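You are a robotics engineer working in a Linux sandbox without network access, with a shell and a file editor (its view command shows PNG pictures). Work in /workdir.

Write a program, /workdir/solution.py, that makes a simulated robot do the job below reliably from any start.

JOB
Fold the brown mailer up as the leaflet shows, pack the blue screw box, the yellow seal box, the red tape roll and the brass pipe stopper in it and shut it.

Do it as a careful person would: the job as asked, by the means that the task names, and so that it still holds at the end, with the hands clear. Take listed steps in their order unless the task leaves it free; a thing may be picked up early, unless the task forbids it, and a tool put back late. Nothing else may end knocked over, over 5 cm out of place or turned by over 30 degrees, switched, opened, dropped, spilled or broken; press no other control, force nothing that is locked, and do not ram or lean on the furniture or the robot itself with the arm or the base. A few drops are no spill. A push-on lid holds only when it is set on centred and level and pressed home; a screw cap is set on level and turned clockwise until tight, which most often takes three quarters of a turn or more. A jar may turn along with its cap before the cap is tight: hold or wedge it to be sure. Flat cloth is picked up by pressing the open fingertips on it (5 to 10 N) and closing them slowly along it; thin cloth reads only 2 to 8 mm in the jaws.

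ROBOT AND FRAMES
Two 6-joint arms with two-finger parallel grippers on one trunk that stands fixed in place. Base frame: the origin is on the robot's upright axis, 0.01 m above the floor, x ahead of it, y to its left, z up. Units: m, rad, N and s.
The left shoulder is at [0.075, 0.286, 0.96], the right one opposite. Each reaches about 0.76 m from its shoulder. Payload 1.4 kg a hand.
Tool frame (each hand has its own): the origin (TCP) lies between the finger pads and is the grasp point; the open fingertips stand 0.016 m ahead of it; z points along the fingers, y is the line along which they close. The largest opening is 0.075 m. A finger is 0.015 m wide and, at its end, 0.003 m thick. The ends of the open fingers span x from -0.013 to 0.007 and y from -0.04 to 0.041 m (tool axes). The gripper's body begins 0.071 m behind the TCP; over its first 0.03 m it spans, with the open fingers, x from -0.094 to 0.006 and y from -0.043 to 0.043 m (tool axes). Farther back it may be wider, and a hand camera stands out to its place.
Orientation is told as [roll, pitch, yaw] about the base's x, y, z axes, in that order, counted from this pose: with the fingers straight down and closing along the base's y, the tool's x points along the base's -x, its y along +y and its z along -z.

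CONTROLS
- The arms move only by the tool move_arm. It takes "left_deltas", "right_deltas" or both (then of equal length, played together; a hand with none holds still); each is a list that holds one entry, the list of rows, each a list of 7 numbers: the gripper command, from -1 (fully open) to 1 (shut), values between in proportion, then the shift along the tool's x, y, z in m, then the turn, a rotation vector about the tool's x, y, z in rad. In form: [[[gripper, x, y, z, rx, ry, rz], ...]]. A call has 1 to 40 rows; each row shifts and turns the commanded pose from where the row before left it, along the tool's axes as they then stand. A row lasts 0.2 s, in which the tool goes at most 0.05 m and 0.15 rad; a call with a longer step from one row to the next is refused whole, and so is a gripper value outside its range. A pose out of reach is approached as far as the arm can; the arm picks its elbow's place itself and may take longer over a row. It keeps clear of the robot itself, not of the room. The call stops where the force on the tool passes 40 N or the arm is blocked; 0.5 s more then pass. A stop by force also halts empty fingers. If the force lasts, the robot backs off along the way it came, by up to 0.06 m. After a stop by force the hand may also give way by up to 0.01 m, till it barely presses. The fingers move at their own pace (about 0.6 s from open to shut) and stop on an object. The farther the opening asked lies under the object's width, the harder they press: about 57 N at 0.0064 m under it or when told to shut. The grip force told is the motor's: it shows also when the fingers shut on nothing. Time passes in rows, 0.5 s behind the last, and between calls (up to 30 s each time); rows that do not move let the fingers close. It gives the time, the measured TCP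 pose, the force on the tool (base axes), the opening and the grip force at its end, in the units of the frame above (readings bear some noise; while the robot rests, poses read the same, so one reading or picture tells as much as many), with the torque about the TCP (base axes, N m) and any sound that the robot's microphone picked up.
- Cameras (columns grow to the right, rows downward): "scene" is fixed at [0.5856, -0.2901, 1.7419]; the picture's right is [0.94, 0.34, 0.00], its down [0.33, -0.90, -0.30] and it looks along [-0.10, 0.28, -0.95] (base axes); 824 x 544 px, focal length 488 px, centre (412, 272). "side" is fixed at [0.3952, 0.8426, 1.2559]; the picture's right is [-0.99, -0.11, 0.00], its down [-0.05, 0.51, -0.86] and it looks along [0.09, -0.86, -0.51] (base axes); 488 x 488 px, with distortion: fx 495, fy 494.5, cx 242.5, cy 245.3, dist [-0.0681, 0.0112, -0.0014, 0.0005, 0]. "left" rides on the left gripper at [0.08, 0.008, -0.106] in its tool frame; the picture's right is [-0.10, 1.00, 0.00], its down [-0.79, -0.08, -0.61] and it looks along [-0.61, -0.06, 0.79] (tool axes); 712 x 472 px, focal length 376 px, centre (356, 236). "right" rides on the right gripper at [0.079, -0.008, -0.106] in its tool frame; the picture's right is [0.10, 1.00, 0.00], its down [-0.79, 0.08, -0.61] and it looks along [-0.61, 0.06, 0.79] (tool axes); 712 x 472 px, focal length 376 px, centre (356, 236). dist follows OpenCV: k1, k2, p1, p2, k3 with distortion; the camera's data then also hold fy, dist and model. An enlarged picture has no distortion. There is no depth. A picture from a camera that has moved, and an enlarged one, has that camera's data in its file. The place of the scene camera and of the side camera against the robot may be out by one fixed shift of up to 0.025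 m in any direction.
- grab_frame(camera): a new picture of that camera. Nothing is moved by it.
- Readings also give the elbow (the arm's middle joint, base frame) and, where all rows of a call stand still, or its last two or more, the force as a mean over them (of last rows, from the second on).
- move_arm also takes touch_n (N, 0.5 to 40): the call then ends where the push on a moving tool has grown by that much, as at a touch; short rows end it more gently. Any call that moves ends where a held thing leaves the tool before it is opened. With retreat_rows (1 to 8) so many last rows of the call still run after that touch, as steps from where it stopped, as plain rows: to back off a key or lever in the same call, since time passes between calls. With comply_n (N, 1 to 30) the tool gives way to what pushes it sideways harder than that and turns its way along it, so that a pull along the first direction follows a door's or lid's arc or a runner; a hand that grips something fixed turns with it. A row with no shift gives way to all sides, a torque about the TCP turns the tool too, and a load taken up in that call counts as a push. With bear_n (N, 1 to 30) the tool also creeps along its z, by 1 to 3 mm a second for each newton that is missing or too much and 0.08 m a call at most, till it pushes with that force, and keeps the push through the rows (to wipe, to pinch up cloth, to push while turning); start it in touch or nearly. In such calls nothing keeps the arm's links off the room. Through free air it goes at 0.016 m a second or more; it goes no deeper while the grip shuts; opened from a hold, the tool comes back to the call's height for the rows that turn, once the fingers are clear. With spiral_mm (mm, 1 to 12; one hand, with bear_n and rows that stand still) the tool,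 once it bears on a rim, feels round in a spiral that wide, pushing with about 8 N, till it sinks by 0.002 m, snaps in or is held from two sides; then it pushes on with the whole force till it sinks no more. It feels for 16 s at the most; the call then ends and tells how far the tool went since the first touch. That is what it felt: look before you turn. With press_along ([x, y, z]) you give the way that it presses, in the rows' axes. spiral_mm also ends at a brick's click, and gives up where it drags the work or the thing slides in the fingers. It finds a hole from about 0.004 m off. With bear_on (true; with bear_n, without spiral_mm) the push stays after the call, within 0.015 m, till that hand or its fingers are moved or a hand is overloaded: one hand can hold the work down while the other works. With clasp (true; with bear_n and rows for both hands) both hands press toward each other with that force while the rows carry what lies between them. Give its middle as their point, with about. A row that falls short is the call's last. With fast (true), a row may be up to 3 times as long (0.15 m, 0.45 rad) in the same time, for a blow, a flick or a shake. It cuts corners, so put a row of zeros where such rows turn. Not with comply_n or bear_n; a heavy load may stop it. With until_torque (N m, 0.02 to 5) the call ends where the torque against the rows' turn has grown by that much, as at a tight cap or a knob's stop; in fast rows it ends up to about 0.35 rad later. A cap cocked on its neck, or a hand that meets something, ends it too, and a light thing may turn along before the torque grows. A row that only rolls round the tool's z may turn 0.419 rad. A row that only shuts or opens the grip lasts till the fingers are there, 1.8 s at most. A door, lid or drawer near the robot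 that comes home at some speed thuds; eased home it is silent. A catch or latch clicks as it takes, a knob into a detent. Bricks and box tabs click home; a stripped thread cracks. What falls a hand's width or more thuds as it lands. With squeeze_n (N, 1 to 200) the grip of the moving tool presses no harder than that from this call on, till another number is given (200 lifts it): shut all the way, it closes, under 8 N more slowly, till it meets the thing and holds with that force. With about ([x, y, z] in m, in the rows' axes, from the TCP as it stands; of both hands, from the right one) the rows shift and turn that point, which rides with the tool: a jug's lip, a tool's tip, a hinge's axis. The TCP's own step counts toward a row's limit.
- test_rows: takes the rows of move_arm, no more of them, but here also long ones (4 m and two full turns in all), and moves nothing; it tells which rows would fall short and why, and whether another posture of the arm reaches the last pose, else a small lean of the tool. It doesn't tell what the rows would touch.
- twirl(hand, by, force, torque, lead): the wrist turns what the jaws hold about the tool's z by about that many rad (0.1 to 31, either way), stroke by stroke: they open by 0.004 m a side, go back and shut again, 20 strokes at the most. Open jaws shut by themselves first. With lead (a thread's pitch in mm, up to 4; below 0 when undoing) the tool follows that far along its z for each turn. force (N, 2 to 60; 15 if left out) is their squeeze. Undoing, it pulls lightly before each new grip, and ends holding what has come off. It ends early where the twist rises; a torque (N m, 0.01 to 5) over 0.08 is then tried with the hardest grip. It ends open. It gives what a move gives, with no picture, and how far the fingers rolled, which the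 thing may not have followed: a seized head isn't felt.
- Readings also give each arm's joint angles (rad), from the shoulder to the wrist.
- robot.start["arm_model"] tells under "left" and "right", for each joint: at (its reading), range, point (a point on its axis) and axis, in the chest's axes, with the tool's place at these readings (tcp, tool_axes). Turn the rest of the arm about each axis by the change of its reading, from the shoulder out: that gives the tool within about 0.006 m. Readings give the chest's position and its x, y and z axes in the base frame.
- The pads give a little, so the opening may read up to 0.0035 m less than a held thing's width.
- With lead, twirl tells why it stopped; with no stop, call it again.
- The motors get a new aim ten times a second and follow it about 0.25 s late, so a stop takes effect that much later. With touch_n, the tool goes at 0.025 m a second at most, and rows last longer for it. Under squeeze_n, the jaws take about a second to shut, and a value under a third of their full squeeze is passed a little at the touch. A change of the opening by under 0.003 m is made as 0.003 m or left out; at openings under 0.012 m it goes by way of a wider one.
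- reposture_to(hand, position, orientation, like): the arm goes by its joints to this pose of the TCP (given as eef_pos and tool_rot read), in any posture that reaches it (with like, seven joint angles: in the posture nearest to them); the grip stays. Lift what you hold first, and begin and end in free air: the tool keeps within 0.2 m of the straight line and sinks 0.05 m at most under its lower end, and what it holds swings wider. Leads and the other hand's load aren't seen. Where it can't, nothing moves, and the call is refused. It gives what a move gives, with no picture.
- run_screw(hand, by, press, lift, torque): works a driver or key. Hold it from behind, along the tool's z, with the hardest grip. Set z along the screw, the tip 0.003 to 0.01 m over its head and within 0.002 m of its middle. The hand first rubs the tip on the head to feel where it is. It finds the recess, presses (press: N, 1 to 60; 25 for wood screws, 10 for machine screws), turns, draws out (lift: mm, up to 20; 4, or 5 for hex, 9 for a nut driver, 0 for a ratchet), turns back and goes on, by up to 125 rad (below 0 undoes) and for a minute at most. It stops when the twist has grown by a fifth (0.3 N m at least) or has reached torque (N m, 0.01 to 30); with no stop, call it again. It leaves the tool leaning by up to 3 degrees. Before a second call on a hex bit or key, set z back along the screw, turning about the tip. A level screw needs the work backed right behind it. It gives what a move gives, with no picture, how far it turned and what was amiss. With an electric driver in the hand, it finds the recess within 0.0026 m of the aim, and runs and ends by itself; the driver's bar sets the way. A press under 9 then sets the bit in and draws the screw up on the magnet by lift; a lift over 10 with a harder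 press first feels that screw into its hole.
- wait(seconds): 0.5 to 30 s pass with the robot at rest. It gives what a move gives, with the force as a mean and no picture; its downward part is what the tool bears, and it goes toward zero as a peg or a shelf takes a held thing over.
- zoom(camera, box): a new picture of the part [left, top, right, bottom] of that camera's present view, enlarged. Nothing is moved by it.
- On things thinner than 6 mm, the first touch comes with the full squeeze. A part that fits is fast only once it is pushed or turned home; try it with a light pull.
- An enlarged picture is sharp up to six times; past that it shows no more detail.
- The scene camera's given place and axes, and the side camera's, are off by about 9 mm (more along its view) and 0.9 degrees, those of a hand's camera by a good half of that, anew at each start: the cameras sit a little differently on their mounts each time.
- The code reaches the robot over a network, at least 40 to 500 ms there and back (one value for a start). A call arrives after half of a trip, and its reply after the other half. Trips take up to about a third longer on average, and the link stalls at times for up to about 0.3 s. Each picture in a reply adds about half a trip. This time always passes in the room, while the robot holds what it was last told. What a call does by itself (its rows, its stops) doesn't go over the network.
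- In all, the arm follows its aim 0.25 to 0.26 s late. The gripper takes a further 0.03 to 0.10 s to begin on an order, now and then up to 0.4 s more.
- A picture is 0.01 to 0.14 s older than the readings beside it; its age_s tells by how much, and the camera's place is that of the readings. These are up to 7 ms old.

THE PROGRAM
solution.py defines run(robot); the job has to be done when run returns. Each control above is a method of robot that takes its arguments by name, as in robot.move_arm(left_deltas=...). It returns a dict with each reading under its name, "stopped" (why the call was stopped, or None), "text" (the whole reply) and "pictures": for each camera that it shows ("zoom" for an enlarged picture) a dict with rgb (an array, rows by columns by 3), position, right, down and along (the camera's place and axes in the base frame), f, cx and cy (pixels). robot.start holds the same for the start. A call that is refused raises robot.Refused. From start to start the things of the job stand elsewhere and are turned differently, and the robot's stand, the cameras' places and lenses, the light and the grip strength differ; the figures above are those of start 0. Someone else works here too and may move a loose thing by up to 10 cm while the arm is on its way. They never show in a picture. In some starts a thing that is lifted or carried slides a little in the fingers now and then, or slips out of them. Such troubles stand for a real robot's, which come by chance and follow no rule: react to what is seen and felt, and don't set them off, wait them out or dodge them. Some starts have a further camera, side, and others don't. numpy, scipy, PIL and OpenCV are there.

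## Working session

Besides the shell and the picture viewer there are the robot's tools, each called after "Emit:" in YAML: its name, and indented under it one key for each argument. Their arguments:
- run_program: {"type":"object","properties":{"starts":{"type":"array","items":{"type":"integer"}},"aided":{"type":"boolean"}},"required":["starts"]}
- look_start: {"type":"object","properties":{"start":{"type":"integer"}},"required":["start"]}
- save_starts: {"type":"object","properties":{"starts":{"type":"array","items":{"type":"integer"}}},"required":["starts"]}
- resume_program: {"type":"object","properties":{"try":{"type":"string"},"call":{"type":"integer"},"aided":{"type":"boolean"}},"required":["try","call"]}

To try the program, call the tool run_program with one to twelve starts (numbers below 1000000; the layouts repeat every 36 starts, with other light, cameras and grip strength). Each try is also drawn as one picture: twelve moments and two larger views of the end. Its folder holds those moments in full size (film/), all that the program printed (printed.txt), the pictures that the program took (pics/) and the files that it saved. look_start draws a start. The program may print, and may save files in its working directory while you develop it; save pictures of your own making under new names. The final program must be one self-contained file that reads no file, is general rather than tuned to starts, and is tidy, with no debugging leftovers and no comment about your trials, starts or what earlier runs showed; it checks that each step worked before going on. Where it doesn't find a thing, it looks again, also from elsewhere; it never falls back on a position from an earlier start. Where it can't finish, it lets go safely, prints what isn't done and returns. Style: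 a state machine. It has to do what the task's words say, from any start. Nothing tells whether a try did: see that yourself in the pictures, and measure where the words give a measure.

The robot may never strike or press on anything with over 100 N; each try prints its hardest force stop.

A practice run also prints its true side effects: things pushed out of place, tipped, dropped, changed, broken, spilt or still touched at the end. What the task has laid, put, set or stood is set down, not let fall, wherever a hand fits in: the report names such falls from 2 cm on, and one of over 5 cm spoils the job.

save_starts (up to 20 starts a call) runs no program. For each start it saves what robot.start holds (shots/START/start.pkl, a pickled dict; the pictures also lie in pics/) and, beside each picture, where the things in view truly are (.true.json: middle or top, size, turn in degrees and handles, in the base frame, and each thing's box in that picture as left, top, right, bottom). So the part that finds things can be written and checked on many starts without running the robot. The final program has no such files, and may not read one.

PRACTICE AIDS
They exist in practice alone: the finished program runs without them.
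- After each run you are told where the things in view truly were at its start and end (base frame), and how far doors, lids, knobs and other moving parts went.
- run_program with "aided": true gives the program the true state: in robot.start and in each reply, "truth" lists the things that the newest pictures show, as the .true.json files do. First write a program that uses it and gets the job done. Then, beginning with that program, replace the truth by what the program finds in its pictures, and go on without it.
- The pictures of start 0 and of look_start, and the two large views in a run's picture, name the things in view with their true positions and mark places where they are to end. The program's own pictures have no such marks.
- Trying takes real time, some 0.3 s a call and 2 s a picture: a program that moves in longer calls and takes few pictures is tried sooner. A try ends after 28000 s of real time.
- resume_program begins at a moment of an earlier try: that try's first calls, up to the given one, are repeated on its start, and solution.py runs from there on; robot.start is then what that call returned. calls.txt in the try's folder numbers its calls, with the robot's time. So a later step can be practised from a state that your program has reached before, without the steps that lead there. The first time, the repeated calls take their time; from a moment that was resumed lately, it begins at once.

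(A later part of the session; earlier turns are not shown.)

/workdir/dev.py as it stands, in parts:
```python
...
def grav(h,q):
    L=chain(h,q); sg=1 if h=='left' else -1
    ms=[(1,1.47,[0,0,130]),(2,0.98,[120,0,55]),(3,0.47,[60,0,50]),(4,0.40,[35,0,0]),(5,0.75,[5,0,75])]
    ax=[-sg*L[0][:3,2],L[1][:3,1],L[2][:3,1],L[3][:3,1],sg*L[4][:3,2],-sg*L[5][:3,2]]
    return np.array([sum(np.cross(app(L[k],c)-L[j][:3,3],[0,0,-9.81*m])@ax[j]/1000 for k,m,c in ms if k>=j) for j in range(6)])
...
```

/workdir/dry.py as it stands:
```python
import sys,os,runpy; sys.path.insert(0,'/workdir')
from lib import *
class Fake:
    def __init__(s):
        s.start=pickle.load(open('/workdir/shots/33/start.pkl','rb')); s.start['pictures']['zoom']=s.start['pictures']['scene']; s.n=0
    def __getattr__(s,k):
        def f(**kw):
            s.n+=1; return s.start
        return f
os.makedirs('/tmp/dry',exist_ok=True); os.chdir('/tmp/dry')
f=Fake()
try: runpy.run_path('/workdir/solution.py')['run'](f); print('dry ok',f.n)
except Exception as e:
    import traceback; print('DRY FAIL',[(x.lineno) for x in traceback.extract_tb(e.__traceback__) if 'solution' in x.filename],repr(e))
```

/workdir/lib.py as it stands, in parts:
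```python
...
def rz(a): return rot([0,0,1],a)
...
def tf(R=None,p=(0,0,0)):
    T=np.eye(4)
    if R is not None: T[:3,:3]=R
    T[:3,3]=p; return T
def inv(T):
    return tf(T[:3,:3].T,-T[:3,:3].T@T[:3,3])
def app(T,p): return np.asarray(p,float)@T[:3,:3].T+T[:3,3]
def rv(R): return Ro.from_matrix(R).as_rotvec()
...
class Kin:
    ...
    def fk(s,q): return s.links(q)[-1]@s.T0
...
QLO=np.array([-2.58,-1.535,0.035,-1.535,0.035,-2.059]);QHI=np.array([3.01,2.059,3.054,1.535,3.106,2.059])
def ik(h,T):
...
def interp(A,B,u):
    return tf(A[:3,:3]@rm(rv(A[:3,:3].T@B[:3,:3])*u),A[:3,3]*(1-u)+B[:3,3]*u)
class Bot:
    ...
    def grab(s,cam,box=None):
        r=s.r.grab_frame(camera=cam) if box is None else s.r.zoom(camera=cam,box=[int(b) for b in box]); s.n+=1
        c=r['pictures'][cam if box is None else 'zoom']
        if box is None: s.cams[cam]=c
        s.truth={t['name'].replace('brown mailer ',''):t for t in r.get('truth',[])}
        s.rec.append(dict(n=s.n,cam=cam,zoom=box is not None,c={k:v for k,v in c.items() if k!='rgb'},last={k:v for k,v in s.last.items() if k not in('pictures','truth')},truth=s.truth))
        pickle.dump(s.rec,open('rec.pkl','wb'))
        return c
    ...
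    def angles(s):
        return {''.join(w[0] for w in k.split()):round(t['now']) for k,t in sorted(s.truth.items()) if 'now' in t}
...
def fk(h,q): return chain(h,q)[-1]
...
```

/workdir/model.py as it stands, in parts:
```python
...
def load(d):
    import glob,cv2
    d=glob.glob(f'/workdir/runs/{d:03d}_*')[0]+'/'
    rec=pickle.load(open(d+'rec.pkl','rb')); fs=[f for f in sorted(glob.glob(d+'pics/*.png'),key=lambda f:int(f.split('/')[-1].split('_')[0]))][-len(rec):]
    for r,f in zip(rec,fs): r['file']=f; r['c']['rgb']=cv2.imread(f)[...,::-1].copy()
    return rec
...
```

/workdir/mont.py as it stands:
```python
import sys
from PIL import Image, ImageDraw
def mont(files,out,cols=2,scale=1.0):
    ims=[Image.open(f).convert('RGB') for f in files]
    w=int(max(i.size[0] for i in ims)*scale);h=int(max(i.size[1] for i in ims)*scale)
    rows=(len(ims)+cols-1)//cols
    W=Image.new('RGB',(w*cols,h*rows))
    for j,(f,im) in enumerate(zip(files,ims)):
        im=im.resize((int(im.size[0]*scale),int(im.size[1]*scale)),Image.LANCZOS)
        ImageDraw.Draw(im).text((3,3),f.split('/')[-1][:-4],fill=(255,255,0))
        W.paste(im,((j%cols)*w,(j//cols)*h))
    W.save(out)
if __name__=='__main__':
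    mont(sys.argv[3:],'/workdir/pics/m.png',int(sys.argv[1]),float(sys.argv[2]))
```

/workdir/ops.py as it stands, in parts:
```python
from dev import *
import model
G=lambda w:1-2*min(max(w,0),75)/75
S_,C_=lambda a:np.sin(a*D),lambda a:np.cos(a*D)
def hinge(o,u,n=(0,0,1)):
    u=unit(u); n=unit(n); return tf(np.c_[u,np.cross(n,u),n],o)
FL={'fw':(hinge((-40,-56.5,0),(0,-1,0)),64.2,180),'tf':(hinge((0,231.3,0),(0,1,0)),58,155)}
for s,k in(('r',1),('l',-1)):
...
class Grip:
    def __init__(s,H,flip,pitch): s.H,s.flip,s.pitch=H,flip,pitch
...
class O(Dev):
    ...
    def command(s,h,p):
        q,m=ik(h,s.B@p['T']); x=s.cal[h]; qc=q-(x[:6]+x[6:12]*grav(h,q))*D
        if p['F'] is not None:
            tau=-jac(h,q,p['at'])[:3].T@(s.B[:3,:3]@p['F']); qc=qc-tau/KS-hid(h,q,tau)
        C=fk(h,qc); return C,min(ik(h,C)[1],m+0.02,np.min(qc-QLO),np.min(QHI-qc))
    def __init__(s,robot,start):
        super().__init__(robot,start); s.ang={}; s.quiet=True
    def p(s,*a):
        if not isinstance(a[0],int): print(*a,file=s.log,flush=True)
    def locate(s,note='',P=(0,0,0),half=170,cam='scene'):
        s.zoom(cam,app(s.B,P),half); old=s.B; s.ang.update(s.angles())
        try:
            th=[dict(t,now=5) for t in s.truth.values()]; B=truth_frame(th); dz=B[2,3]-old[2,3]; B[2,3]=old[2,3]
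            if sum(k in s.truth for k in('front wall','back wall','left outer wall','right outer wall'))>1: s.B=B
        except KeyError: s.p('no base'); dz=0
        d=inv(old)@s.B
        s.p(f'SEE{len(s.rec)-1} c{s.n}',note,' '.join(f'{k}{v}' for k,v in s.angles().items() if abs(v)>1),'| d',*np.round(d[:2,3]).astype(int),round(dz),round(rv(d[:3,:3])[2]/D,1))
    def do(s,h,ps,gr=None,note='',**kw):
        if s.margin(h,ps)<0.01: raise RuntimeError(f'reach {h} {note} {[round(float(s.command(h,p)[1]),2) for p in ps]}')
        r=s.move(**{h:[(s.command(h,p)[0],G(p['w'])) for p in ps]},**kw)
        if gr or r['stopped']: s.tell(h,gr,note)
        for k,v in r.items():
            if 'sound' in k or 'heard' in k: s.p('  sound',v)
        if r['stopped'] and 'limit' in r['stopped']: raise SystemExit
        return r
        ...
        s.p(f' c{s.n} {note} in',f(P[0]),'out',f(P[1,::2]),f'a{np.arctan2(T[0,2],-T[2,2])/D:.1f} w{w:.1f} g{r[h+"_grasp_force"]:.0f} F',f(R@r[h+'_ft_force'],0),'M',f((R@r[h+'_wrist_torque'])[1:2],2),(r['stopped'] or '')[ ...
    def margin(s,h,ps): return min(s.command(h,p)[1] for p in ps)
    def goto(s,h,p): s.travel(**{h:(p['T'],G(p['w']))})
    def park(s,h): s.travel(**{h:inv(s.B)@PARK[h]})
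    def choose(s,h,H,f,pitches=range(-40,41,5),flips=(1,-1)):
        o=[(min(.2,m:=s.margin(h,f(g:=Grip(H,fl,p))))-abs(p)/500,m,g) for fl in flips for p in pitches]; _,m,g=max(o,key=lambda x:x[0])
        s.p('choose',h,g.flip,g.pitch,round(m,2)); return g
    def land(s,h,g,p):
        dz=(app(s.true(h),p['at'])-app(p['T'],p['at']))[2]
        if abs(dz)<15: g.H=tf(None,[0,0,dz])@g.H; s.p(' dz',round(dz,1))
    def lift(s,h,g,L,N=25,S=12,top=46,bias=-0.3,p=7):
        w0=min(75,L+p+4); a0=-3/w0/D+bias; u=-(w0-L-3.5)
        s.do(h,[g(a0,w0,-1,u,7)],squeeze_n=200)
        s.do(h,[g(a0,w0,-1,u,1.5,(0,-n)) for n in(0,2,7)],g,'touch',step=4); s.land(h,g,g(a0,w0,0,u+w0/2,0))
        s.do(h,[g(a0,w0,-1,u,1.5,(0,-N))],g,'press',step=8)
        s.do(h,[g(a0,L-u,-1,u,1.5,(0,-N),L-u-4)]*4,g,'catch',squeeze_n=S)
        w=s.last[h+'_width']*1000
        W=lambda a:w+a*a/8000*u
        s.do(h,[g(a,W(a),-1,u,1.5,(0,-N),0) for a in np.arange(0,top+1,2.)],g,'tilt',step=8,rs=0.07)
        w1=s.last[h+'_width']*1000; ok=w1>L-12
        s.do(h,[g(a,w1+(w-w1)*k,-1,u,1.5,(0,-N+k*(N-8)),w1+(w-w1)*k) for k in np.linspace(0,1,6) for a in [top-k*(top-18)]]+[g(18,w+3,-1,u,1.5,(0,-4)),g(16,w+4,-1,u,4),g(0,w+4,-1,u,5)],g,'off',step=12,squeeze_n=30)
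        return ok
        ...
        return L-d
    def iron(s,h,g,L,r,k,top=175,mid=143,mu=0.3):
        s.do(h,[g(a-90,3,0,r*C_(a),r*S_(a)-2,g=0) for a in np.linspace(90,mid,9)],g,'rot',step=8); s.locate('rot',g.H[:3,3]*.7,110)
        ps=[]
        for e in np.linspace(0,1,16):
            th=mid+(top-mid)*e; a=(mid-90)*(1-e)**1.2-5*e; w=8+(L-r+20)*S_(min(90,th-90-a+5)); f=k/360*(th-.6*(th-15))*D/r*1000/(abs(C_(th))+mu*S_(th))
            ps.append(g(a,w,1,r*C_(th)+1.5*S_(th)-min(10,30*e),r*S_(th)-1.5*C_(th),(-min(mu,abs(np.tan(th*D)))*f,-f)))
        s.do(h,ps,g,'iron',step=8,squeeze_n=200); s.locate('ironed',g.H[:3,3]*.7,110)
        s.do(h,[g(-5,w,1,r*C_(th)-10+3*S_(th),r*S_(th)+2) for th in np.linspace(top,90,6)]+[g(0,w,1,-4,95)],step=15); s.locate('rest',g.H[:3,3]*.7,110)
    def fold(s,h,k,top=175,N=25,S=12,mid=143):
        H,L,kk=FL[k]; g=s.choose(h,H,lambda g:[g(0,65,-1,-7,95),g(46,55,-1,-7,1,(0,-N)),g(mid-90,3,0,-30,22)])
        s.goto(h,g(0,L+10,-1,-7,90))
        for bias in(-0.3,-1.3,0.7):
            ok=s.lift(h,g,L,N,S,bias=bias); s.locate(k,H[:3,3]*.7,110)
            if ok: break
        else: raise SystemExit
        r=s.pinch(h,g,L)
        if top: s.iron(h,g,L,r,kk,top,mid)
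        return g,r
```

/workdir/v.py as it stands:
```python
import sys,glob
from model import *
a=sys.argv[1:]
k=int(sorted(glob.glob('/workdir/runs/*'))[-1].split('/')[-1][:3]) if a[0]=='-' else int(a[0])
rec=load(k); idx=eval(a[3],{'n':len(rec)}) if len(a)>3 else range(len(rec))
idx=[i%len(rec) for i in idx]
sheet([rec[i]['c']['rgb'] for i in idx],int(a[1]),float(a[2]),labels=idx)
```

```bash
cd /workdir && ./lg
```

```text
choose right -1 30 0.3
 c3 touch in -6.5 1.3 5.5 out 55.1 2.8 a-2.6 w61.6 g0 F -3 -3 13 M -0.38 
 dz 2.7
 c4 press in -5.4 -0.4 0.9 out 56.5 -1.4 a-2.7 w61.9 g0 F -3 0 22 M -0.29 
 c5 catch in -4.4 -0.5 0.5 out 55.6 -1.4 a-2.4 w60.0 g6 F -1 1 20 M 0.16 
 c6 tilt in -0.1 -2.4 5.8 out 32.3 40.5 a46.9 w47.5 g10 F -1 -2 21 M 0.24 
 c7 off in -5.2 1.2 5.9 out 58.3 6.1 a0.3 w63.5 g0 F -1 2 -1 M -0.02 
SEE0 c8 rbe rbe18 | d -3 0 0 -0.2
 c9 pinch in 1.5 1.5 34.7 out 1.5 34.7 a-0.1 w0.0 g38 F -0 -0 -0 M 0.04 
 c10 rot in -28.3 1.3 20.6 out -28.3 20.6 a52.5 w0.0 g38 F -2 0 1 M 0.03 
SEE1 c11 rot rbe21 | d -13 0 0 0.8
 c12 iron in -84.5 -0.7 6.8 out -37.9 3.3 a-4.2 w46.7 g0 F 0 2 7 M -0.21 
SEE2 c13 ironed  | d -51 -4 0 0.4
SEE3 c15 rest rbe10 | d -15 -3 0 0.9
choose left 1 -20 0.2
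 c19 touch in -8.0 -0.3 5.6 out 53.5 2.6 a-3.0 w61.6 g0 F -3 3 18 M -0.54 
 dz 3.1
 c20 press in -7.5 -1.0 2.6 out 54.0 -0.3 a-3.0 w61.6 g0 F -5 -1 17 M -0.43 
 c21 catch in -1.4 -1.1 1.6 out 52.9 0.0 a-2.1 w54.3 g0 F -4 -1 15 M -0.35 
 c22 tilt in -3.2 7.3 1.2 out -3.2 1.2 a41.3 w0.0 g0 F 3 2 7 M -0.06 
 c23 off in -8.9 -0.5 7.6 out 48.5 7.5 a-0.0 w57.4 g0 F -1 -1 -1 M -0.04 
SEE4 c24 lbe  | d 8 0 0 0.1
 c26 touch in -3.4 4.6 0.8 out 59.6 -2.4 a-3.0 w63.1 g0 F -2 -0 7 M -0.25 
 dz -1.8
 c27 press in -3.7 4.3 2.9 out 58.5 -0.4 a-3.3 w62.3 g0 F -6 1 24 M -0.69 
 c28 catch in 0.6 4.3 1.7 out 56.8 -0.6 a-2.5 w56.2 g5 F -1 -0 24 M 0.11 
 c29 tilt in 4.4 8.1 4.7 out 36.7 40.6 a47.4 w48.3 g7 F 5 0 13 M -0.04 
 c30 off in -8.6 -1.3 7.6 out 51.1 7.8 a0.2 w59.7 g0 F -1 -0 -0 M 0.01 
SEE5 c31 lbe lbe16 | d 0 0 0 -0.6
 c32 pinch in -1.2 -1.6 36.2 out -1.2 36.2 a-0.2 w0.0 g9 F 0 -0 1 M -0.00 
 c33 rot in -25.4 0.3 23.5 out -25.4 23.5 a46.9 w0.0 g8 F 2 2 0 M -0.02 
SEE6 c34 rot lbe21 rbe10 | d 15 -1 0 -1.0
 c35 iron in -88.4 5.6 6.7 out -41.5 2.7 a-4.7 w47.1 g0 F -1 -1 -1 M -0.03 
SEE7 c36 ironed lbe21 rbe10 | d 32 -4 0 -0.8
SEE8 c38 rest lbe21 rbe10 | d 0 0 0 0.0
choose left -1 10 0.21
 c41 touch in -7.2 2.3 5.9 out 66.4 3.7 a-1.7 w73.7 g0 F -2 0 16 M -0.48 
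 dz 4.3
  !! left hand out of reach, approached as far as the arm can: row 1 (row 1: the arm would meet the robot's body; short by 0.007 m and 0.035 rad)
```

```bash
cd /workdir
cat > kin.py <<'E'
import numpy as np
from lib import D,QLO,QHI,tf,inv,app,rz,rx,ry,unit
SG={'left':1,'right':-1}
def turn(axis,a,p=(0,0,0)):
    a=np.asarray(a,float); T=np.zeros(a.shape+(4,4)); i,j=(axis+1)%3,(axis+2)%3
    T[...,axis,axis]=T[...,3,3]=1; T[...,i,i]=T[...,j,j]=np.cos(a); T[...,j,i]=np.sin(a); T[...,i,j]=-np.sin(a); T[...,:3,3]=p
    return T
def links(h,q):
    s=SG[h]; q=np.moveaxis(np.asarray(q,float),-1,0)
    steps=[turn(2,-s*q[0],(60,300*s,960)),turn(1,q[1],(20,0,0)),turn(1,q[2]-np.pi/2,(0,0,264)),turn(1,q[3],(245,0,60)),turn(2,s*(q[4]-np.pi/2),(74,0,0)),turn(1,np.pi/2)@turn(2,-s*q[5]),turn(0,0,(44,0,166.3))]
    out=[steps[0]]
    for T in steps[1:]: out.append(out[-1]@T)
    return out
def dot(a,b): return (a*b).sum(-1)
def solve(h,T):
    s=SG[h]; x,z=T[...,:3,0],T[...,:3,2]; W=T[...,:3,3]-44*x-166.3*z-[60,300*s,960]
    a=np.arctan2(W[...,1],W[...,0]); er=np.stack([np.cos(a),np.sin(a),0*a],-1); n=np.stack([-np.sin(a),np.cos(a),0*a],-1)
    k=np.clip(dot(z,n),-.99999,.99999); d=(z-k[...,None]*n)/np.sqrt(1-k*k)[...,None]; dn=np.cross(n,d)
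    J=W-74*d; r,zz=dot(J,er)-20,J[...,2]; L=np.hypot(r,zz); f=np.hypot(245,60)
    e=np.arccos(np.clip((L*L-264**2-f*f)/(2*264*f),-1,1)); q2=np.arctan2(r,zz)-np.arctan2(f*np.sin(e),264+f*np.cos(e)); q3=e+np.arctan2(60,245)
    q=np.stack([-s*a,q2,q3,np.arctan2(-d[...,2],dot(d,er))-q2-q3+np.pi/2,np.pi/2+s*np.arcsin(k),-s*np.arctan2(dot(np.cross(dn,x),z),dot(dn,x))],-1)
    return q,np.minimum(np.minimum(q-QLO,QHI-q).min(-1),(516-L)/100)
def rod(a,b,r,n): return np.c_[np.linspace(a,b,n),np.full(n,r)]
def shapes(w):
    half=[(x,w/2+y,z,r) for x,y,z,r in [(1,1,12,3),(3,3,-4,4),(-17,3,-4,4),(0,6,-22,6),(-33,6,-22,6),(-2,8,-40,8),(-25,8,-40,8),(-49,8,-40,8),(-5,11,-58,11),(-45,11,-58,11),(-85,11,-62,11),(-3,13,-76,12),(-45,13,-76,12),(-87,13,-76,12)]]
    half+=[(x,y,-76,12) for x in(-3,-30,-60,-87) for y in(10,32)]
    half=np.array(half); hand=np.r_[half,half*[1,-1,1,1],rod((-44,0,-105),(-44,0,-170),30,4),rod((0,0,-125),(60,0,-125),8,4),[(89,0,-118,24)]]
    return [(6,hand),(3,np.r_[rod((74,0,45),(74,0,85),32,3),rod((0,0,0),(40,0,50),38,3)]),(2,rod((10,0,60),(215,0,60),35,7)),(1,rod((0,0,0),(0,0,264),42,7))]
def spheres(h,q,w):
    L=links(h,q); S=shapes(w)
    return np.concatenate([P[:,:3]@np.swapaxes(L[k][...,:3,:3],-1,-2)+L[k][...,None,:3,3] for k,P in S],-2),np.concatenate([P[:,3] for k,P in S])
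def boxdist(P,lo,hi):
    d=np.maximum(np.asarray(lo)-P,P-np.asarray(hi)); return np.linalg.norm(np.maximum(d,0),axis=-1)+np.minimum(d.max(-1),0)
def body(P,r): return np.minimum(boxdist(P,(-200,-425,820),(142,425,892)),boxdist(P,(-140,-40,0),(20,40,2000)))[...,:-7]-r[:-7]
E
cat > search.py <<'E'
from ops import *
import kin,itertools
def flat(k,tilt,mid,x=None):
    H,L,_=FL[k]; out=[]
    for xx in ([0] if k!='fw' else [-20,30,60,100]):
      for fl in(1,-1):
        for p in range(-40,41,10):
            g=Grip(H@tf(None,[0,xx,0]),fl,p); out.append(((fl,p),np.array([q['T'] for q in [g(-3,L+10,-1,-7,0),g(0,L+10,-1,-7,70),g(tilt+12,55,-1,-7,1),g(mid-90,3,0,-28,22),g(0,45,1,-45,5)]])))
    return out
ops={k:flat(k,38,140 if k[1:]!='iw' else 120) for k in('rbe','lbe','fw','riw','liw')}
res=[]
for x,y,yaw in itertools.product(range(320,461,20),range(-60,241,30),range(-100,-19,10)):
    B=tf(rz(yaw*D),[x,y,750]); row={}
    for k,o in ops.items():
        T=B@np.array([t for _,t in o]); best=[]
        for h in('left','right'):
            q,m=kin.solve(h,T); c=kin.body(*kin.spheres(h,q,70)).min((-1,-2)); sc=np.minimum(np.minimum(m.min(1),(c-10)/150),0.35)-np.array([abs(a[1]) for a,_ in o])/250
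            i=sc.argmax(); best.append((round(float(sc[i]),2),h[0],o[i][0][1]))
        row[k]=max(best)
    res.append((min(v[0] for v in row.values()),x,y,yaw,row))
for yaw in range(-100,-19,10):
    for r in sorted([r for r in res if r[3]==yaw],key=lambda r:-r[0])[:2]: print(*r[:4],*[f'{k}:{v[1]}{v[2]}/{v[0]}' for k,v in r[4].items()])
E
python3 search.py
```

```text
0.19 360 -60 -100 rbe:r40/0.19 lbe:r-30/0.23 fw:r-40/0.19 riw:r0/0.23 liw:l-20/0.27
0.19 360 -30 -100 rbe:r40/0.19 lbe:r-30/0.2 fw:r-30/0.19 riw:r10/0.23 liw:l-10/0.3
0.17 360 -60 -90 rbe:r30/0.23 lbe:r-20/0.27 fw:l40/0.17 riw:r0/0.32 liw:l-20/0.18
0.17 360 -30 -90 rbe:r30/0.23 lbe:r-30/0.23 fw:l40/0.17 riw:r10/0.31 liw:l-20/0.27
0.19 360 30 -80 rbe:l30/0.2 lbe:r-40/0.19 fw:l30/0.19 riw:r10/0.3 liw:l-10/0.23
0.19 360 60 -80 rbe:l30/0.23 lbe:l-40/0.19 fw:l40/0.19 riw:r20/0.27 liw:l0/0.23
0.23 420 -60 -70 rbe:r30/0.23 lbe:r-30/0.23 fw:l30/0.23 riw:r0/0.35 liw:r-20/0.27
0.22 360 150 -70 rbe:l10/0.31 lbe:l-30/0.23 fw:l30/0.23 riw:l20/0.27 liw:l10/0.22
0.27 420 -60 -60 rbe:r20/0.27 lbe:r-20/0.27 fw:l20/0.27 riw:r10/0.31 liw:r-10/0.28
0.23 380 210 -60 rbe:l10/0.31 lbe:l-30/0.23 fw:l30/0.23 riw:l20/0.27 liw:l10/0.23
0.23 420 -60 -50 rbe:r30/0.23 lbe:r-20/0.27 fw:l10/0.31 riw:r20/0.27 liw:r0/0.26
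0.23 440 -60 -50 rbe:r30/0.23 lbe:r-30/0.23 fw:l20/0.27 riw:r20/0.27 liw:r-10/0.3
0.23 440 -60 -40 rbe:r30/0.23 lbe:r-30/0.23 fw:l10/0.31 riw:r30/0.23 liw:r0/0.34
0.22 420 -60 -40 rbe:r30/0.23 lbe:r-30/0.23 fw:l10/0.31 riw:r20/0.27 liw:r0/0.22
0.19 440 -60 -30 rbe:r40/0.19 lbe:r-40/0.19 fw:l20/0.27 riw:r40/0.19 liw:r-10/0.19
0.19 440 -30 -30 rbe:r40/0.19 lbe:r-40/0.19 fw:l10/0.31 riw:r40/0.19 liw:r-10/0.19
0.14 420 -60 -20 rbe:r40/0.19 lbe:r-40/0.19 fw:l30/0.23 riw:r40/0.15 liw:r0/0.14
0.09 420 -30 -20 rbe:r40/0.19 lbe:r-40/0.19 fw:l10/0.3 riw:r40/0.11 liw:r0/0.09
```

```bash
cd /workdir && python3 - <<'E'
import re
s=open('/workdir/ops.py').read()
s=s.replace("import model\n","import model,kin\n")
s=s.replace("    def margin(s,h,ps): return min(s.command(h,p)[1] for p in ps)","""    def margin(s,h,ps):
        C=[s.command(h,p) for p in ps]; q=kin.solve(h,np.array([c[0] for c in C]))[0]
        return min(min(c[1] for c in C),(kin.body(*kin.spheres(h,q,max(p['w'] for p in ps))).min()-5)/150)
    def slide(s,h,x,y,yaw):
        E=inv(s.B)@tf(rz(yaw*D),[x,y,s.B[2,3]])
        if np.linalg.norm(E[:3,3])<12 and abs(rv(E[:3,:3])[2])<4*D: return
        def path(g): return [dict(p:=g(0,75,0,0,1.5,(0,-12)),T=interp(np.eye(4),E,u)@p['T']) for u in np.linspace(0,1,5)]+[dict(p:=g(0,75,0,0,z),T=E@p['T']) for z in(4,90)]
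        g=s.choose(h,hinge((0,0,0),(1,0,0)),path); s.goto(h,g(0,75,0,0,90)); s.do(h,[g(0,75,0,0,7)],squeeze_n=200); s.do(h,path(g),step=10); s.locate('slid')""")
i=s.index("    def lift("); j=s.index("    def iron(")
s=s[:i]+'''    def lift(s,h,g,L,N=25,S=12,top=46,p=7):
        w0=min(75,L+p+4); a0=-3/w0/D+0.3; u=-(w0-L-3.5)
        s.do(h,[g(a0,w0,-1,u,7)],squeeze_n=200)
        s.do(h,[g(a0,w0,-1,u,1.5,(0,-n)) for n in(0,2,7)],step=4); s.land(h,g,g(a0,w0,0,u+w0/2,0))
        for i in range(4):
            r=s.do(h,[g(a0,w0,-1,u,1.5,(0,-N))],g,f'press{a0:.1f}',step=8); R=(s.B@g.H)[:3,:3].T; F=R@r[h+'_ft_force']; M=(R@r[h+'_wrist_torque'])[1]+.016*F[0]
            e=F[2]*w0/6000-M; g.H=tf(None,[0,0,(F[2]-N)/3.5])@g.H
            if abs(e)<0.15 and abs(F[2]-N)<5: break
            a0+=np.clip(e/0.5,-1.5,1.5)
        s.do(h,[g(a0+e,L-u,-1,u,1.5,(0,-N),L-u-5) for e in(0,0,0,0.3,0.6)],g,'catch',squeeze_n=S)
        w=s.last[h+'_width']*1000
        W=lambda a:w+a*a/8000*u
        s.do(h,[g(a,W(a),-1,u,1.5,(0,-N),0) for a in np.arange(0,top+1,2.)],g,'tilt',step=8,rs=0.07)
        w1=s.last[h+'_width']*1000; ok=w1>L-12; b=.6*(top-13)-3
        s.do(h,[g(a,w1+(w-w1)*k,-1,u,1.5,(0,-N+k*(N-8)),w1+(w-w1)*k) for k in np.linspace(0,1,6) for a in [top-k*(top-b)]]+[g(b,w+3,-1,u,1.5,(0,-4)),g(b-2,w+4,-1,u,4),g(0,w+4,-1,u,4)],step=12,squeeze_n=30)
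        return ok
    def pinch(s,h,g,L,rest=18,d=22):
        d0=L*S_(rest)
        def V(a):
            dd=d0+(d-d0)*min(1,(a-rest)/40); w=dd/np.tan(a*D)+3; return g(0,w,1,L*C_(a)+1.5,L*S_(a)-dd+1.5,(0,-8))
        s.do(h,[g(0,L+3,-1,0,1.5,(0,-8))]+[V(a) for a in rest+(90-rest)*np.linspace(0,1,14)**1.6]+[dict(V(90),w=0)]*3,g,'pinch',squeeze_n=35)
        if s.last[h+'_width']<0.001: raise SystemExit
        return app(inv(g.H)@s.true(h),[0,0,16])[2]-3*abs(S_(g.pitch))
'''+s[j:]
s=s.replace("""for bias in(-0.3,-1.3,0.7):
            ok=s.lift(h,g,L,N,S,bias=bias)""","""for i in range(2):
            ok=s.lift(h,g,L,N,S)""")
s=s.replace("r*S_(a)-2,g=0)","r*S_(a),(0,-5),g=0)")
open('/workdir/ops.py','w').write(s)
d=open('/workdir/dry.py').read()
d=d.replace("s.n=0","s.n=0; s.start['left_width']=s.start['right_width']=0.06").replace("f=Fake()","""import ops
def true(s,h):
    q=ik(h,s.cmd[h])[0]; x=s.cal[h]; return inv(s.B)@fk(h,q+(x[:6]+x[6:12]*ops.grav(h,q))*D)
ops.O.true=true; ops.O.land=lambda *a:None
def slide(s,h,x,y,yaw,f=ops.O.slide): f(s,h,x,y,yaw); s.B=tf(rz(yaw*D),[x,y,s.B[2,3]])
ops.O.slide=slide
f=Fake()""")
open('/workdir/dry.py','w').write(d)
E
cat > solution.py <<'E'
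import sys; sys.path.insert(0,'/workdir')
from ops import *
def run(robot):
    b=O(robot,33); h='left'; home=(370,130,-68)
    b.slide(h,*home); b.fold(h,'rbe',175,18,9)
    b.slide(h,*home); b.fold(h,'lbe',175,18,9,140)
    b.slide(h,*home); b.fold(h,'fw',165,28,18); b.park('left'); b.locate()
E
sed -i "s/hinge((-40,-56.5,0)/hinge((35,-56.5,0)/" ops.py
python3 dry.py; grep choose /tmp/dry/log.txt
```

```text
dry ok 60
choose left -1 0 0.59
choose left -1 10 0.2
choose left 1 -25 0.22
choose left -1 25 0.22
```

Emit:
resume_program:
  try: "006_start33"
  call: 1
  aided: true

```text
start 33: the program ran to its end; ended at 58 s after 23 calls; force stops 0; side effects: none; picture: runs/032_start33/film.png
truly, at the start (base frame, m): brown mailer middle [0.355, 0.037, 0.753], turned -67.0 degrees; blue screw box middle [0.567, -0.235, 0.764], turned 122.0 degrees; brown mailer inside top [0.359, 0.039, 0.755], turned -67.0 degrees; yellow seal box middle [0.546, -0.317, 0.764], turned 122.0 degrees; red tape roll middle [0.655, -0.261, 0.764], turned 118.0 degrees; brass pipe stopper middle [0.627, -0.192, 0.766], turned 118.0 degrees; brown mailer front wall middle [0.274, 0.002, 0.753], turned to 0.0 degrees (shut 90.0, open 0.0); brown mailer left front ear middle [0.23, 0.109, 0.753], turned to -0.0 degrees (shut 90.0, open 0.0); brown mailer left outer wall middle [0.306, 0.153, 0.753], turned to -0.0 degrees (shut 90.0, open 0.0); brown mailer left wall top middle [0.292, 0.186, 0.753], turned to 0.0 degrees (shut 90.0, open 0.0); brown mailer right front ear middle [0.32, -0.103, 0.753], turned to -0.0 degrees (shut 90.0, open 0.0); brown mailer back wall middle [0.438, 0.072, 0.753], turned to -0.0 degrees (shut 90.0, open 0.0); brown mailer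 left inner wall middle [0.279, 0.219, 0.753], turned to 0.0 degrees (shut 90.0, open 0.0); brown mailer left back ear middle [0.391, 0.177, 0.753], turned to 0.0 degrees (shut 90.0, open 0.0); brown mailer right outer wall middle [0.405, -0.079, 0.753], turned to -0.0 degrees (shut 90.0, open 0.0); brown mailer right inner wall middle [0.432, -0.145, 0.753], turned to 0.0 degrees (shut 90.0, open 0.0)
truly, at the end (base frame, m): brown mailer middle [0.333, 0.146, 0.753], turned -68.0 degrees; blue screw box middle [0.567, -0.235, 0.764], turned 122.0 degrees; brown mailer inside top [0.336, 0.147, 0.755], turned -68.0 degrees; yellow seal box middle [0.546, -0.317, 0.764], turned 122.0 degrees; red tape roll middle [0.655, -0.261, 0.764], turned 118.0 degrees; brass pipe stopper middle [0.627, -0.192, 0.766], turned 118.0 degrees; brown mailer right back ear middle [0.456, 0.073, 0.763], turned to 22.0 degrees (shut 90.0, open 0.0); brown mailer right outer wall middle [0.379, 0.028, 0.753], turned to 0.0 degrees (shut 90.0, open 0.0); brown mailer right wall top middle [0.392, -0.005, 0.753], turned to 0.0 degrees (shut 90.0, open 0.0); brown mailer right lid wing middle [0.536, 0.112, 0.753], turned to 0.1 degrees (shut 90.0, open 0.0); brown mailer right inner wall middle [0.405, -0.038, 0.753], turned to 0.0 degrees (shut 90.0, open 0.0); brown mailer back wall middle [0.416, 0.178, 0.753], turned to -0.0 degrees (shut 90.0, open 0.0); brown mailer lid middle [0.497, 0.21, 0.753], turned to 0.0 degrees (shut 90.0, open 0.0); brown mailer right front ear middle [0.293, 0.006, 0.753], turned to 0.0 degrees (shut 90.0, open 0.0); brown mailer front wall middle [0.25, 0.113, 0.753], turned to 0.0 degrees (shut 90.0, open 0.0); brown mailer tuck flap middle [0.575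, 0.241, 0.753], turned to 0.0 degrees (shut 90.0, open 0.0)
truly, parts that move: brown mailer front wall turns from 90 (shut) to 0 (open) degrees: 0 at the start, 0 to 0 on the way, 0 at the end; brown mailer left front ear turns from 90 (shut) to 0 (open) degrees: -0 at the start, -0 to -0 on the way, 0 at the end; brown mailer left outer wall turns from 90 (shut) to 0 (open) degrees: -0 at the start, -0 to -0 on the way, -0 at the end; brown mailer left wall top turns from 90 (shut) to 0 (open) degrees: 0 at the start, 0 to 0 on the way, -0 at the end; brown mailer right front ear turns from 90 (shut) to 0 (open) degrees: -0 at the start, -0 to -0 on the way, 0 at the end; brown mailer back wall turns from 90 (shut) to 0 (open) degrees: -0 at the start, -0 to -0 on the way, -0 at the end; brown mailer left inner wall turns from 90 (shut) to 0 (open) degrees: 0 at the start, 0 to 0 on the way, 0 at the end; brown mailer left back ear turns from 90 (shut) to 0 (open) degrees: 0 at the start, 0 to 0 on the way, 0 at the end
```

```bash
cd /workdir && ./lg
```

```text
choose left -1 0 0.59
SEE0 c4 slid  | d -57 31 0 -3.3
choose left -1 15 0.26
 dz 2.2
 c8 press-2.4 in -5.9 3.5 0.9 out 56.0 -1.2 a-2.0 w61.9 g0 F -0 1 21 M 0.56 
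 c9 press-3.1 in -5.5 1.9 -0.3 out 56.4 -2.8 a-2.4 w61.9 g0 F -3 1 18 M -0.19 
 c10 press-2.2 in -2.1 4.2 1.5 out 59.8 0.1 a-1.3 w61.9 g0 F 2 2 21 M 0.62 
 c11 press-3.1 in -5.9 2.3 -1.2 out 55.9 -3.7 a-2.4 w61.9 g0 F -3 2 17 M -0.06 
 c12 catch in -4.0 2.6 -0.5 out 51.9 -2.0 a-1.5 w55.9 g10 F 1 1 19 M 0.56 
 c13 tilt in -5.9 -6.6 0.6 out -5.9 0.6 a40.8 w0.0 g9 F 3 3 10 M -0.11 
SEE1 c15 rbe rbe6 | d -10 -3 0 0.7
 dz -2.8
 c18 press-2.4 in -6.6 0.3 1.6 out 56.5 -0.6 a-2.1 w63.1 g0 F -2 0 20 M 0.36 
 c19 catch in -5.4 1.5 1.5 out 50.8 -0.0 a-1.6 w56.2 g12 F 1 1 20 M 0.63 
 c20 tilt in -3.0 1.0 5.5 out 29.5 39.5 a46.2 w47.1 g10 F 5 2 15 M -0.03 
SEE2 c22 rbe rbe20 | d -5 -2 0 0.5
 c23 pinch in -7.7 -4.1 24.9 out -7.7 24.9 a-1.7 w0.0 g11 F -1 -0 0 M -0.01 
```

```bash
cd /workdir
(head -3; tail -4) < runs/032_start33/calls.txt | cut -c1-120; tail -3 runs/032_start33/calls.txt | cut -c1-120; ls runs/032_start33/film; python3 mont.py 3 0.6 $(ls runs/032_start33/film/* | tail -6)
```

```text
1 4.4 s move_arm
2 10.3 s move_arm
3 11.5 s move_arm
21 49.9 s move_arm
22 53.4 s move_arm
23 53.5 s zoom
24 58.4 s move_arm
22 53.4 s move_arm
23 53.5 s zoom
24 58.4 s move_arm
00_0s.png
01_10s.png
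02_17s.png
03_17s.png
04_23s.png
05_29s.png
06_34s.png
07_40s.png
08_50s.png
09_50s.png
10_58s.png
11_58s.png
```

View /workdir/pics/m.png

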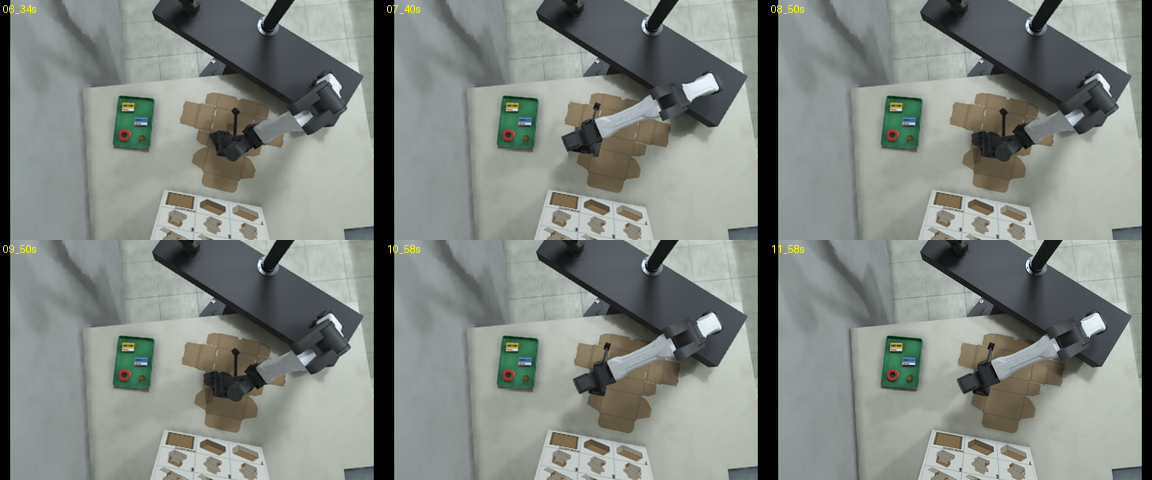

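```bash
cd /workdir && python3 - <<'E'
s=open('/workdir/ops.py').read()
s=s.replace("""    def __init__(s,robot,start):
        super().__init__(robot,start); s.ang={}; s.quiet=True
""","""    def __init__(s,robot,start,run=None,call=1):
        super().__init__(robot,start); s.ang={}; s.n=call; s.st={}; f=f'/workdir/runs/{run or 0:03d}_start{start}/st.pkl'
        if os.path.exists(f):
            s.st={k:v for k,v in pickle.load(open(f,'rb')).items() if k<=call}; s.cmd,s.g,s.B,s.ang,last=copy.deepcopy(s.st[max(s.st)])
            if not hasattr(type(robot),'dry'): s.last=last
    def save(s):
        s.st[s.n]=copy.deepcopy((s.cmd,s.g,s.B,s.ang,{k:v for k,v in s.last.items() if k not in('pictures','truth')})); pickle.dump(s.st,open('st.pkl','wb'))
    def move(s,**kw):
        r=super().move(**kw); s.save(); return r
""").replace("import model,kin","import model,kin,copy")
s=s.replace("        d=inv(old)@s.B\n","        d=inv(old)@s.B; s.save()\n")
open('/workdir/ops.py','w').write(s)
d=open('/workdir/dry.py').read().replace("class Fake:","class Fake:\n    dry=1")
open('/workdir/dry.py','w').write(d)
E
cat > solution.py <<'E'
import sys; sys.path.insert(0,'/workdir')
from ops import *
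def run(robot):
    b=O(robot,33,32,22); h='left'; b.B=tf(rz(-69*D),[360,150,b.B[2,3]]); b.locate('',(60,50,0),110)
    H,L,_=FL['rbe']; g=Grip(H,-1,15); rest=18; d=22; d0=L*S_(rest)
    def V(a):
        dd=d0+(d-d0)*min(1,(a-rest)/40); w=dd/np.tan(a*D)+3; return g(0,w,1,L*C_(a)+1.5,L*S_(a)-dd+1.5,(0,-8))
    b.do(h,[g(0,L+3,-1,0,1.5,(0,-8))],g,'down',squeeze_n=35); b.grab(h,[156,150,556,415])
    ps=[V(a) for a in rest+(90-rest)*np.linspace(0,1,14)**1.6]
    for i in range(0,14,2):
        b.do(h,ps[i:i+2],g,f'v{ps[i+1]["w"]:.0f}'); b.grab(h,[156,150,556,415]); b.p('   ',b.angles().get('rbe'))
E
python3 dry.py
```

```text
dry ok 17
```

Emit:
resume_program:
  try: "032_start33"
  call: 22
  aided: true

```text
start 33: the program ran to its end; ended at 63 s after 17 calls; force stops 0; side effects: order box right back ear is still touched; picture: runs/033_start33/film.png
truly, at the start (base frame, m): brown mailer middle [0.355, 0.037, 0.753], turned -67.0 degrees; blue screw box middle [0.567, -0.235, 0.764], turned 122.0 degrees; brown mailer inside top [0.359, 0.039, 0.755], turned -67.0 degrees; yellow seal box middle [0.546, -0.317, 0.764], turned 122.0 degrees; red tape roll middle [0.655, -0.261, 0.764], turned 118.0 degrees; brass pipe stopper middle [0.627, -0.192, 0.766], turned 118.0 degrees; brown mailer front wall middle [0.274, 0.002, 0.753], turned to 0.0 degrees (shut 90.0, open 0.0); brown mailer left front ear middle [0.23, 0.109, 0.753], turned to -0.0 degrees (shut 90.0, open 0.0); brown mailer left outer wall middle [0.306, 0.153, 0.753], turned to -0.0 degrees (shut 90.0, open 0.0); brown mailer left wall top middle [0.292, 0.186, 0.753], turned to 0.0 degrees (shut 90.0, open 0.0); brown mailer right front ear middle [0.32, -0.103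, 0.753], turned to -0.0 degrees (shut 90.0, open 0.0); brown mailer back wall middle [0.438, 0.072, 0.753], turned to -0.0 degrees (shut 90.0, open 0.0); brown mailer left inner wall middle [0.279, 0.219, 0.753], turned to 0.0 degrees (shut 90.0, open 0.0); brown mailer left back ear middle [0.391, 0.177, 0.753], turned to 0.0 degrees (shut 90.0, open 0.0); brown mailer right outer wall middle [0.405, -0.079, 0.753], turned to -0.0 degrees (shut 90.0, open 0.0); brown mailer right inner wall middle [0.432, -0.145, 0.753], turned to 0.0 degrees (shut 90.0, open 0.0)
truly, at the end (base frame, m): brown mailer middle [0.348, 0.118, 0.753], turned -68.0 degrees; blue screw box middle [0.567, -0.235, 0.764], turned 122.0 degrees; brown mailer inside top [0.352, 0.119, 0.755], turned -68.0 degrees; yellow seal box middle [0.546, -0.317, 0.764], turned 122.0 degrees; red tape roll middle [0.655, -0.261, 0.764], turned 118.0 degrees; brass pipe stopper middle [0.627, -0.192, 0.766], turned 118.0 degrees; brown mailer right back ear middle [0.468, 0.054, 0.774], turned to 57.1 degrees (shut 90.0, open 0.0); brown mailer right outer wall middle [0.395, 0.001, 0.753], turned to 0.0 degrees (shut 90.0, open 0.0); brown mailer right wall top middle [0.408, -0.032, 0.753], turned to -0.0 degrees (shut 90.0, open 0.0); brown mailer right lid wing middle [0.551, 0.085, 0.753], turned to 0.1 degrees (shut 90.0, open 0.0); brown mailer right inner wall middle [0.421, -0.065, 0.753], turned to -0.0 degrees (shut 90.0, open 0.0); brown mailer back wall middle [0.431, 0.151, 0.753], turned to -0.0 degrees (shut 90.0, open 0.0); brown mailer lid middle [0.512, 0.184, 0.753], turned to 0.0 degrees (shut 90.0, open 0.0); brown mailer right front ear middle [0.309, -0.022, 0.753], turned to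 0.0 degrees (shut 90.0, open 0.0); brown mailer front wall middle [0.266, 0.085, 0.753], turned to 0.0 degrees (shut 90.0, open 0.0); brown mailer tuck flap middle [0.589, 0.215, 0.753], turned to 0.0 degrees (shut 90.0, open 0.0)
truly, parts that move: brown mailer front wall turns from 90 (shut) to 0 (open) degrees: 0 at the start, 0 to 0 on the way, 0 at the end; brown mailer left front ear turns from 90 (shut) to 0 (open) degrees: -0 at the start, -0 to -0 on the way, 0 at the end; brown mailer left outer wall turns from 90 (shut) to 0 (open) degrees: -0 at the start, -0 to -0 on the way, -0 at the end; brown mailer left wall top turns from 90 (shut) to 0 (open) degrees: 0 at the start, 0 to 0 on the way, -0 at the end; brown mailer right front ear turns from 90 (shut) to 0 (open) degrees: -0 at the start, -0 to -0 on the way, 0 at the end; brown mailer back wall turns from 90 (shut) to 0 (open) degrees: -0 at the start, -0 to -0 on the way, -0 at the end; brown mailer left inner wall turns from 90 (shut) to 0 (open) degrees: 0 at the start, 0 to 0 on the way, 0 at the end; brown mailer left back ear turns from 90 (shut) to 0 (open) degrees: 0 at the start, 0 to 0 on the way, 0 at the end
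```

```bash
cd /workdir && ./lg && python3 v.py - 4 0.5 "range(1,n)"
```

```text
SEE0 c23  rbe20 | d 31 -21 0 -0.1
 c24 down in 1.6 1.8 4.1 out 57.1 4.4 a0.4 w55.5 g0 F 2 1 15 M 0.44 
 c26 v50 in 0.6 -0.4 3.0 out 50.0 2.4 a-0.5 w49.4 g0 F 1 -1 11 M 0.23 
    13
 c28 v40 in 6.9 -0.3 4.8 out 48.3 4.4 a-0.4 w41.4 g7 F 1 -1 7 M 0.18 
    16
 c30 v31 in 13.6 0.2 8.8 out 45.9 8.7 a-0.1 w32.3 g7 F 1 -0 5 M 0.11 
    21
 c32 v23 in 19.9 2.6 14.2 out 45.4 14.6 a0.9 w25.5 g12 F 3 1 7 M 0.18 
    26
 c34 v17 in 19.3 2.5 20.2 out 38.3 20.5 a1.2 w19.0 g12 F 4 1 5 M 0.19 
    33
 c36 v10 in 18.2 2.2 28.3 out 31.4 28.8 a2.4 w13.3 g24 F 4 0 8 M 0.22 
    45
 c38 v3 in 13.5 2.6 35.2 out 23.0 35.8 a4.1 w9.5 g28 F 3 1 13 M 0.23 
    57
```

View /workdir/pics/m.png

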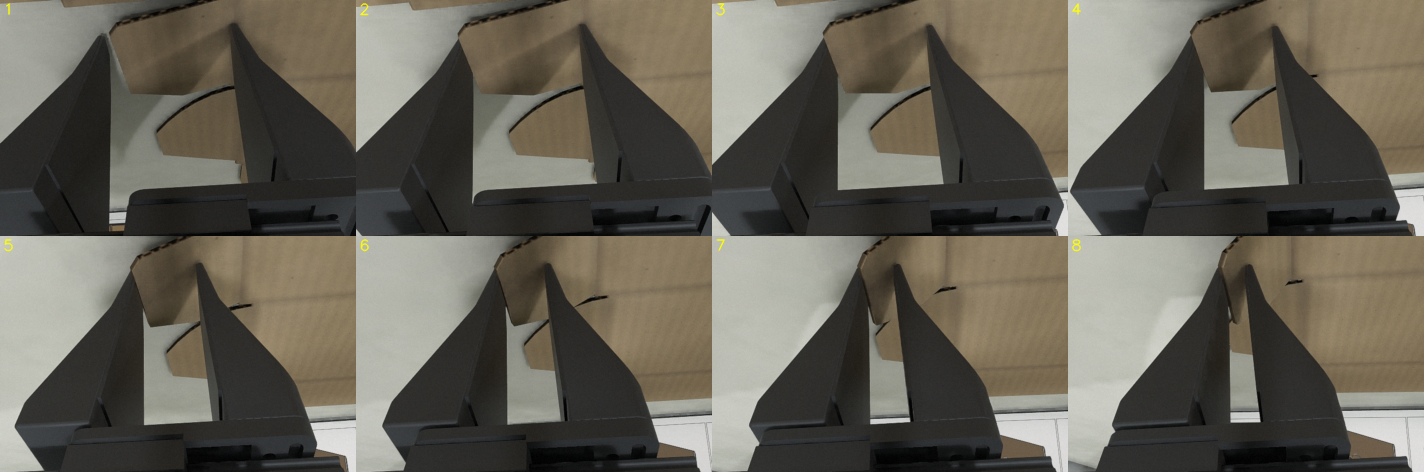

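```bash
cd /workdir
python3 - <<'E'
s=open('/workdir/ops.py').read()
i=s.index("    def lift("); j=s.index("    def iron(")
s=s[:i]+'''    def lift(s,h,g,L,N=25,S=12,top=46,p=11):
        w0=min(75,L+p+3); a0=-3/w0/D; u=-(w0-L-3)
        s.do(h,[g(a0,w0,-1,u,7)],squeeze_n=200)
        s.do(h,[g(a0,w0,-1,u,1.5,(0,-n)) for n in(0,2,7)],step=4); s.land(h,g,g(a0,w0,0,u+w0/2,0))
        for i in range(3):
            r=s.do(h,[g(a0,w0,-1,u,1.5,(0,-N))],g,f'press{a0:.1f}',step=8); R=(s.B@g.H)[:3,:3].T; F=R@r[h+'_ft_force']; M=(R@r[h+'_wrist_torque'])[1]+.016*F[0]
            g.H=tf(None,[0,0,np.clip((F[2]-N)/3.5,-3,3)])@g.H
            if abs(M)<F[2]*w0/2800: break
            a0-=np.clip(M,-.7,.7)
        s.do(h,[g(a0,L-u,-1,u,1.5,(0,-N),L+1)]*4,squeeze_n=S)
        w=s.last[h+'_width']*1000; p=w-L
        W=lambda a:p*C_(a)+np.sqrt(L*L-(p*S_(a))**2)
        s.do(h,[g(a,W(a),-1,u,1.5,(0,-N),0) for a in np.r_[-1,np.linspace(1,top,12)]],g,f'tilt{w:.1f}',step=12,rs=0.1)
        w1=s.last[h+'_width']*1000; ok=w1>L-12; rest=.6*(top+np.arcsin(p*S_(top)/L)/D-15); b=rest*L/w-4
        s.do(h,[g(a,W(a)+k,-1,u,1.5,(0,-N+k*(N-8))) for k in np.linspace(0,1,5) for a in [top-k*(top-b)]]+[g(a,min(75,w+5),-1,u,1.5,(0,-6)) for a in(b,b,b/2,-1)],step=12,squeeze_n=30)
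        return ok and rest
    def pinch(s,h,g,L,rest=18,a=0,S=25):
        if a==0:
            d=L*S_(rest); w=s.last[h+'_width']*1000; ps=[g(-1,w,1,L*C_(rest)+4,.5,(0,-4),0)]*4
        else:
            d=(L*S_(rest)-1)/C_(a); e=(L*C_(rest)+d*S_(a),.5); w=d/np.tan((rest-a)*D)+14
            s.do(h,[g(0,L+12,1,L+6,12),g(a,w,1,e[0]+7,10),g(a,w,1,*e)]); ps=[g(a,w-12,1,*e,g=0)]*4
        s.do(h,ps,g,'bite',squeeze_n=S)
        def V(th):
            w=d/np.tan((th-a)*D)+3; return g(a,w,1,L*C_(th)+d*S_(a)+1.5,L*S_(th)-d*C_(a),(0,-4),0)
        s.do(h,[V(th) for th in rest+5+(85+a-rest)*np.linspace(0,1,12)**1.5]+[V(90+a)]*2,g,'pinch')
        if s.last[h+'_width']<0.001: return 0
        P=app(inv(g.H)@s.true(h),[0,0,16]); return P[2]/C_(a)-3*abs(S_(g.pitch))
'''+s[j:]
open('/workdir/ops.py','w').write(s)
E
cat > solution.py <<'E'
import sys; sys.path.insert(0,'/workdir')
from ops import *
def run(robot):
    b=O(robot,33); home=(370,110,-68); b.slide('left',*home)
    for h,k,N,S,top,a in(('left','rbe',18,10,42,0),('left','lbe',18,10,30,0),('left','rfe',18,10,42,-20),('left','liw',24,14,42,-20),('left','fw',26,18,42,0)):
        b.slide(h,*home); H,L,kk=FL[k]; g=b.choose(h,H,lambda g:[g(a,65,1,L,5),g(0,65,-1,-7,95),g(top,55,-1,-7,1,(0,-N))])
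        b.goto(h,g(0,L+10,-1,-7,90)); rest=b.lift(h,g,L,N,S,top); b.locate(f'{k} {rest:.0f}',H[:3,3]*.6,130)
        if rest: b.pinch(h,g,L,rest,a,S*2); b.locate('p',H[:3,3]*.6,130)
        b.do(h,[g(a,50,0,15,45)]*3+[g(0,50,0,15,90)],squeeze_n=200); b.locate('r',H[:3,3]*.6,130)
E
python3 dry.py; grep choose /tmp/dry/log.txt
```

```text
dry ok 81
choose left -1 0 0.57
choose left -1 15 0.23
choose left 1 0 0.34
choose left 1 5 0.16
choose left 1 5 0.24
choose left -1 5 0.26
```

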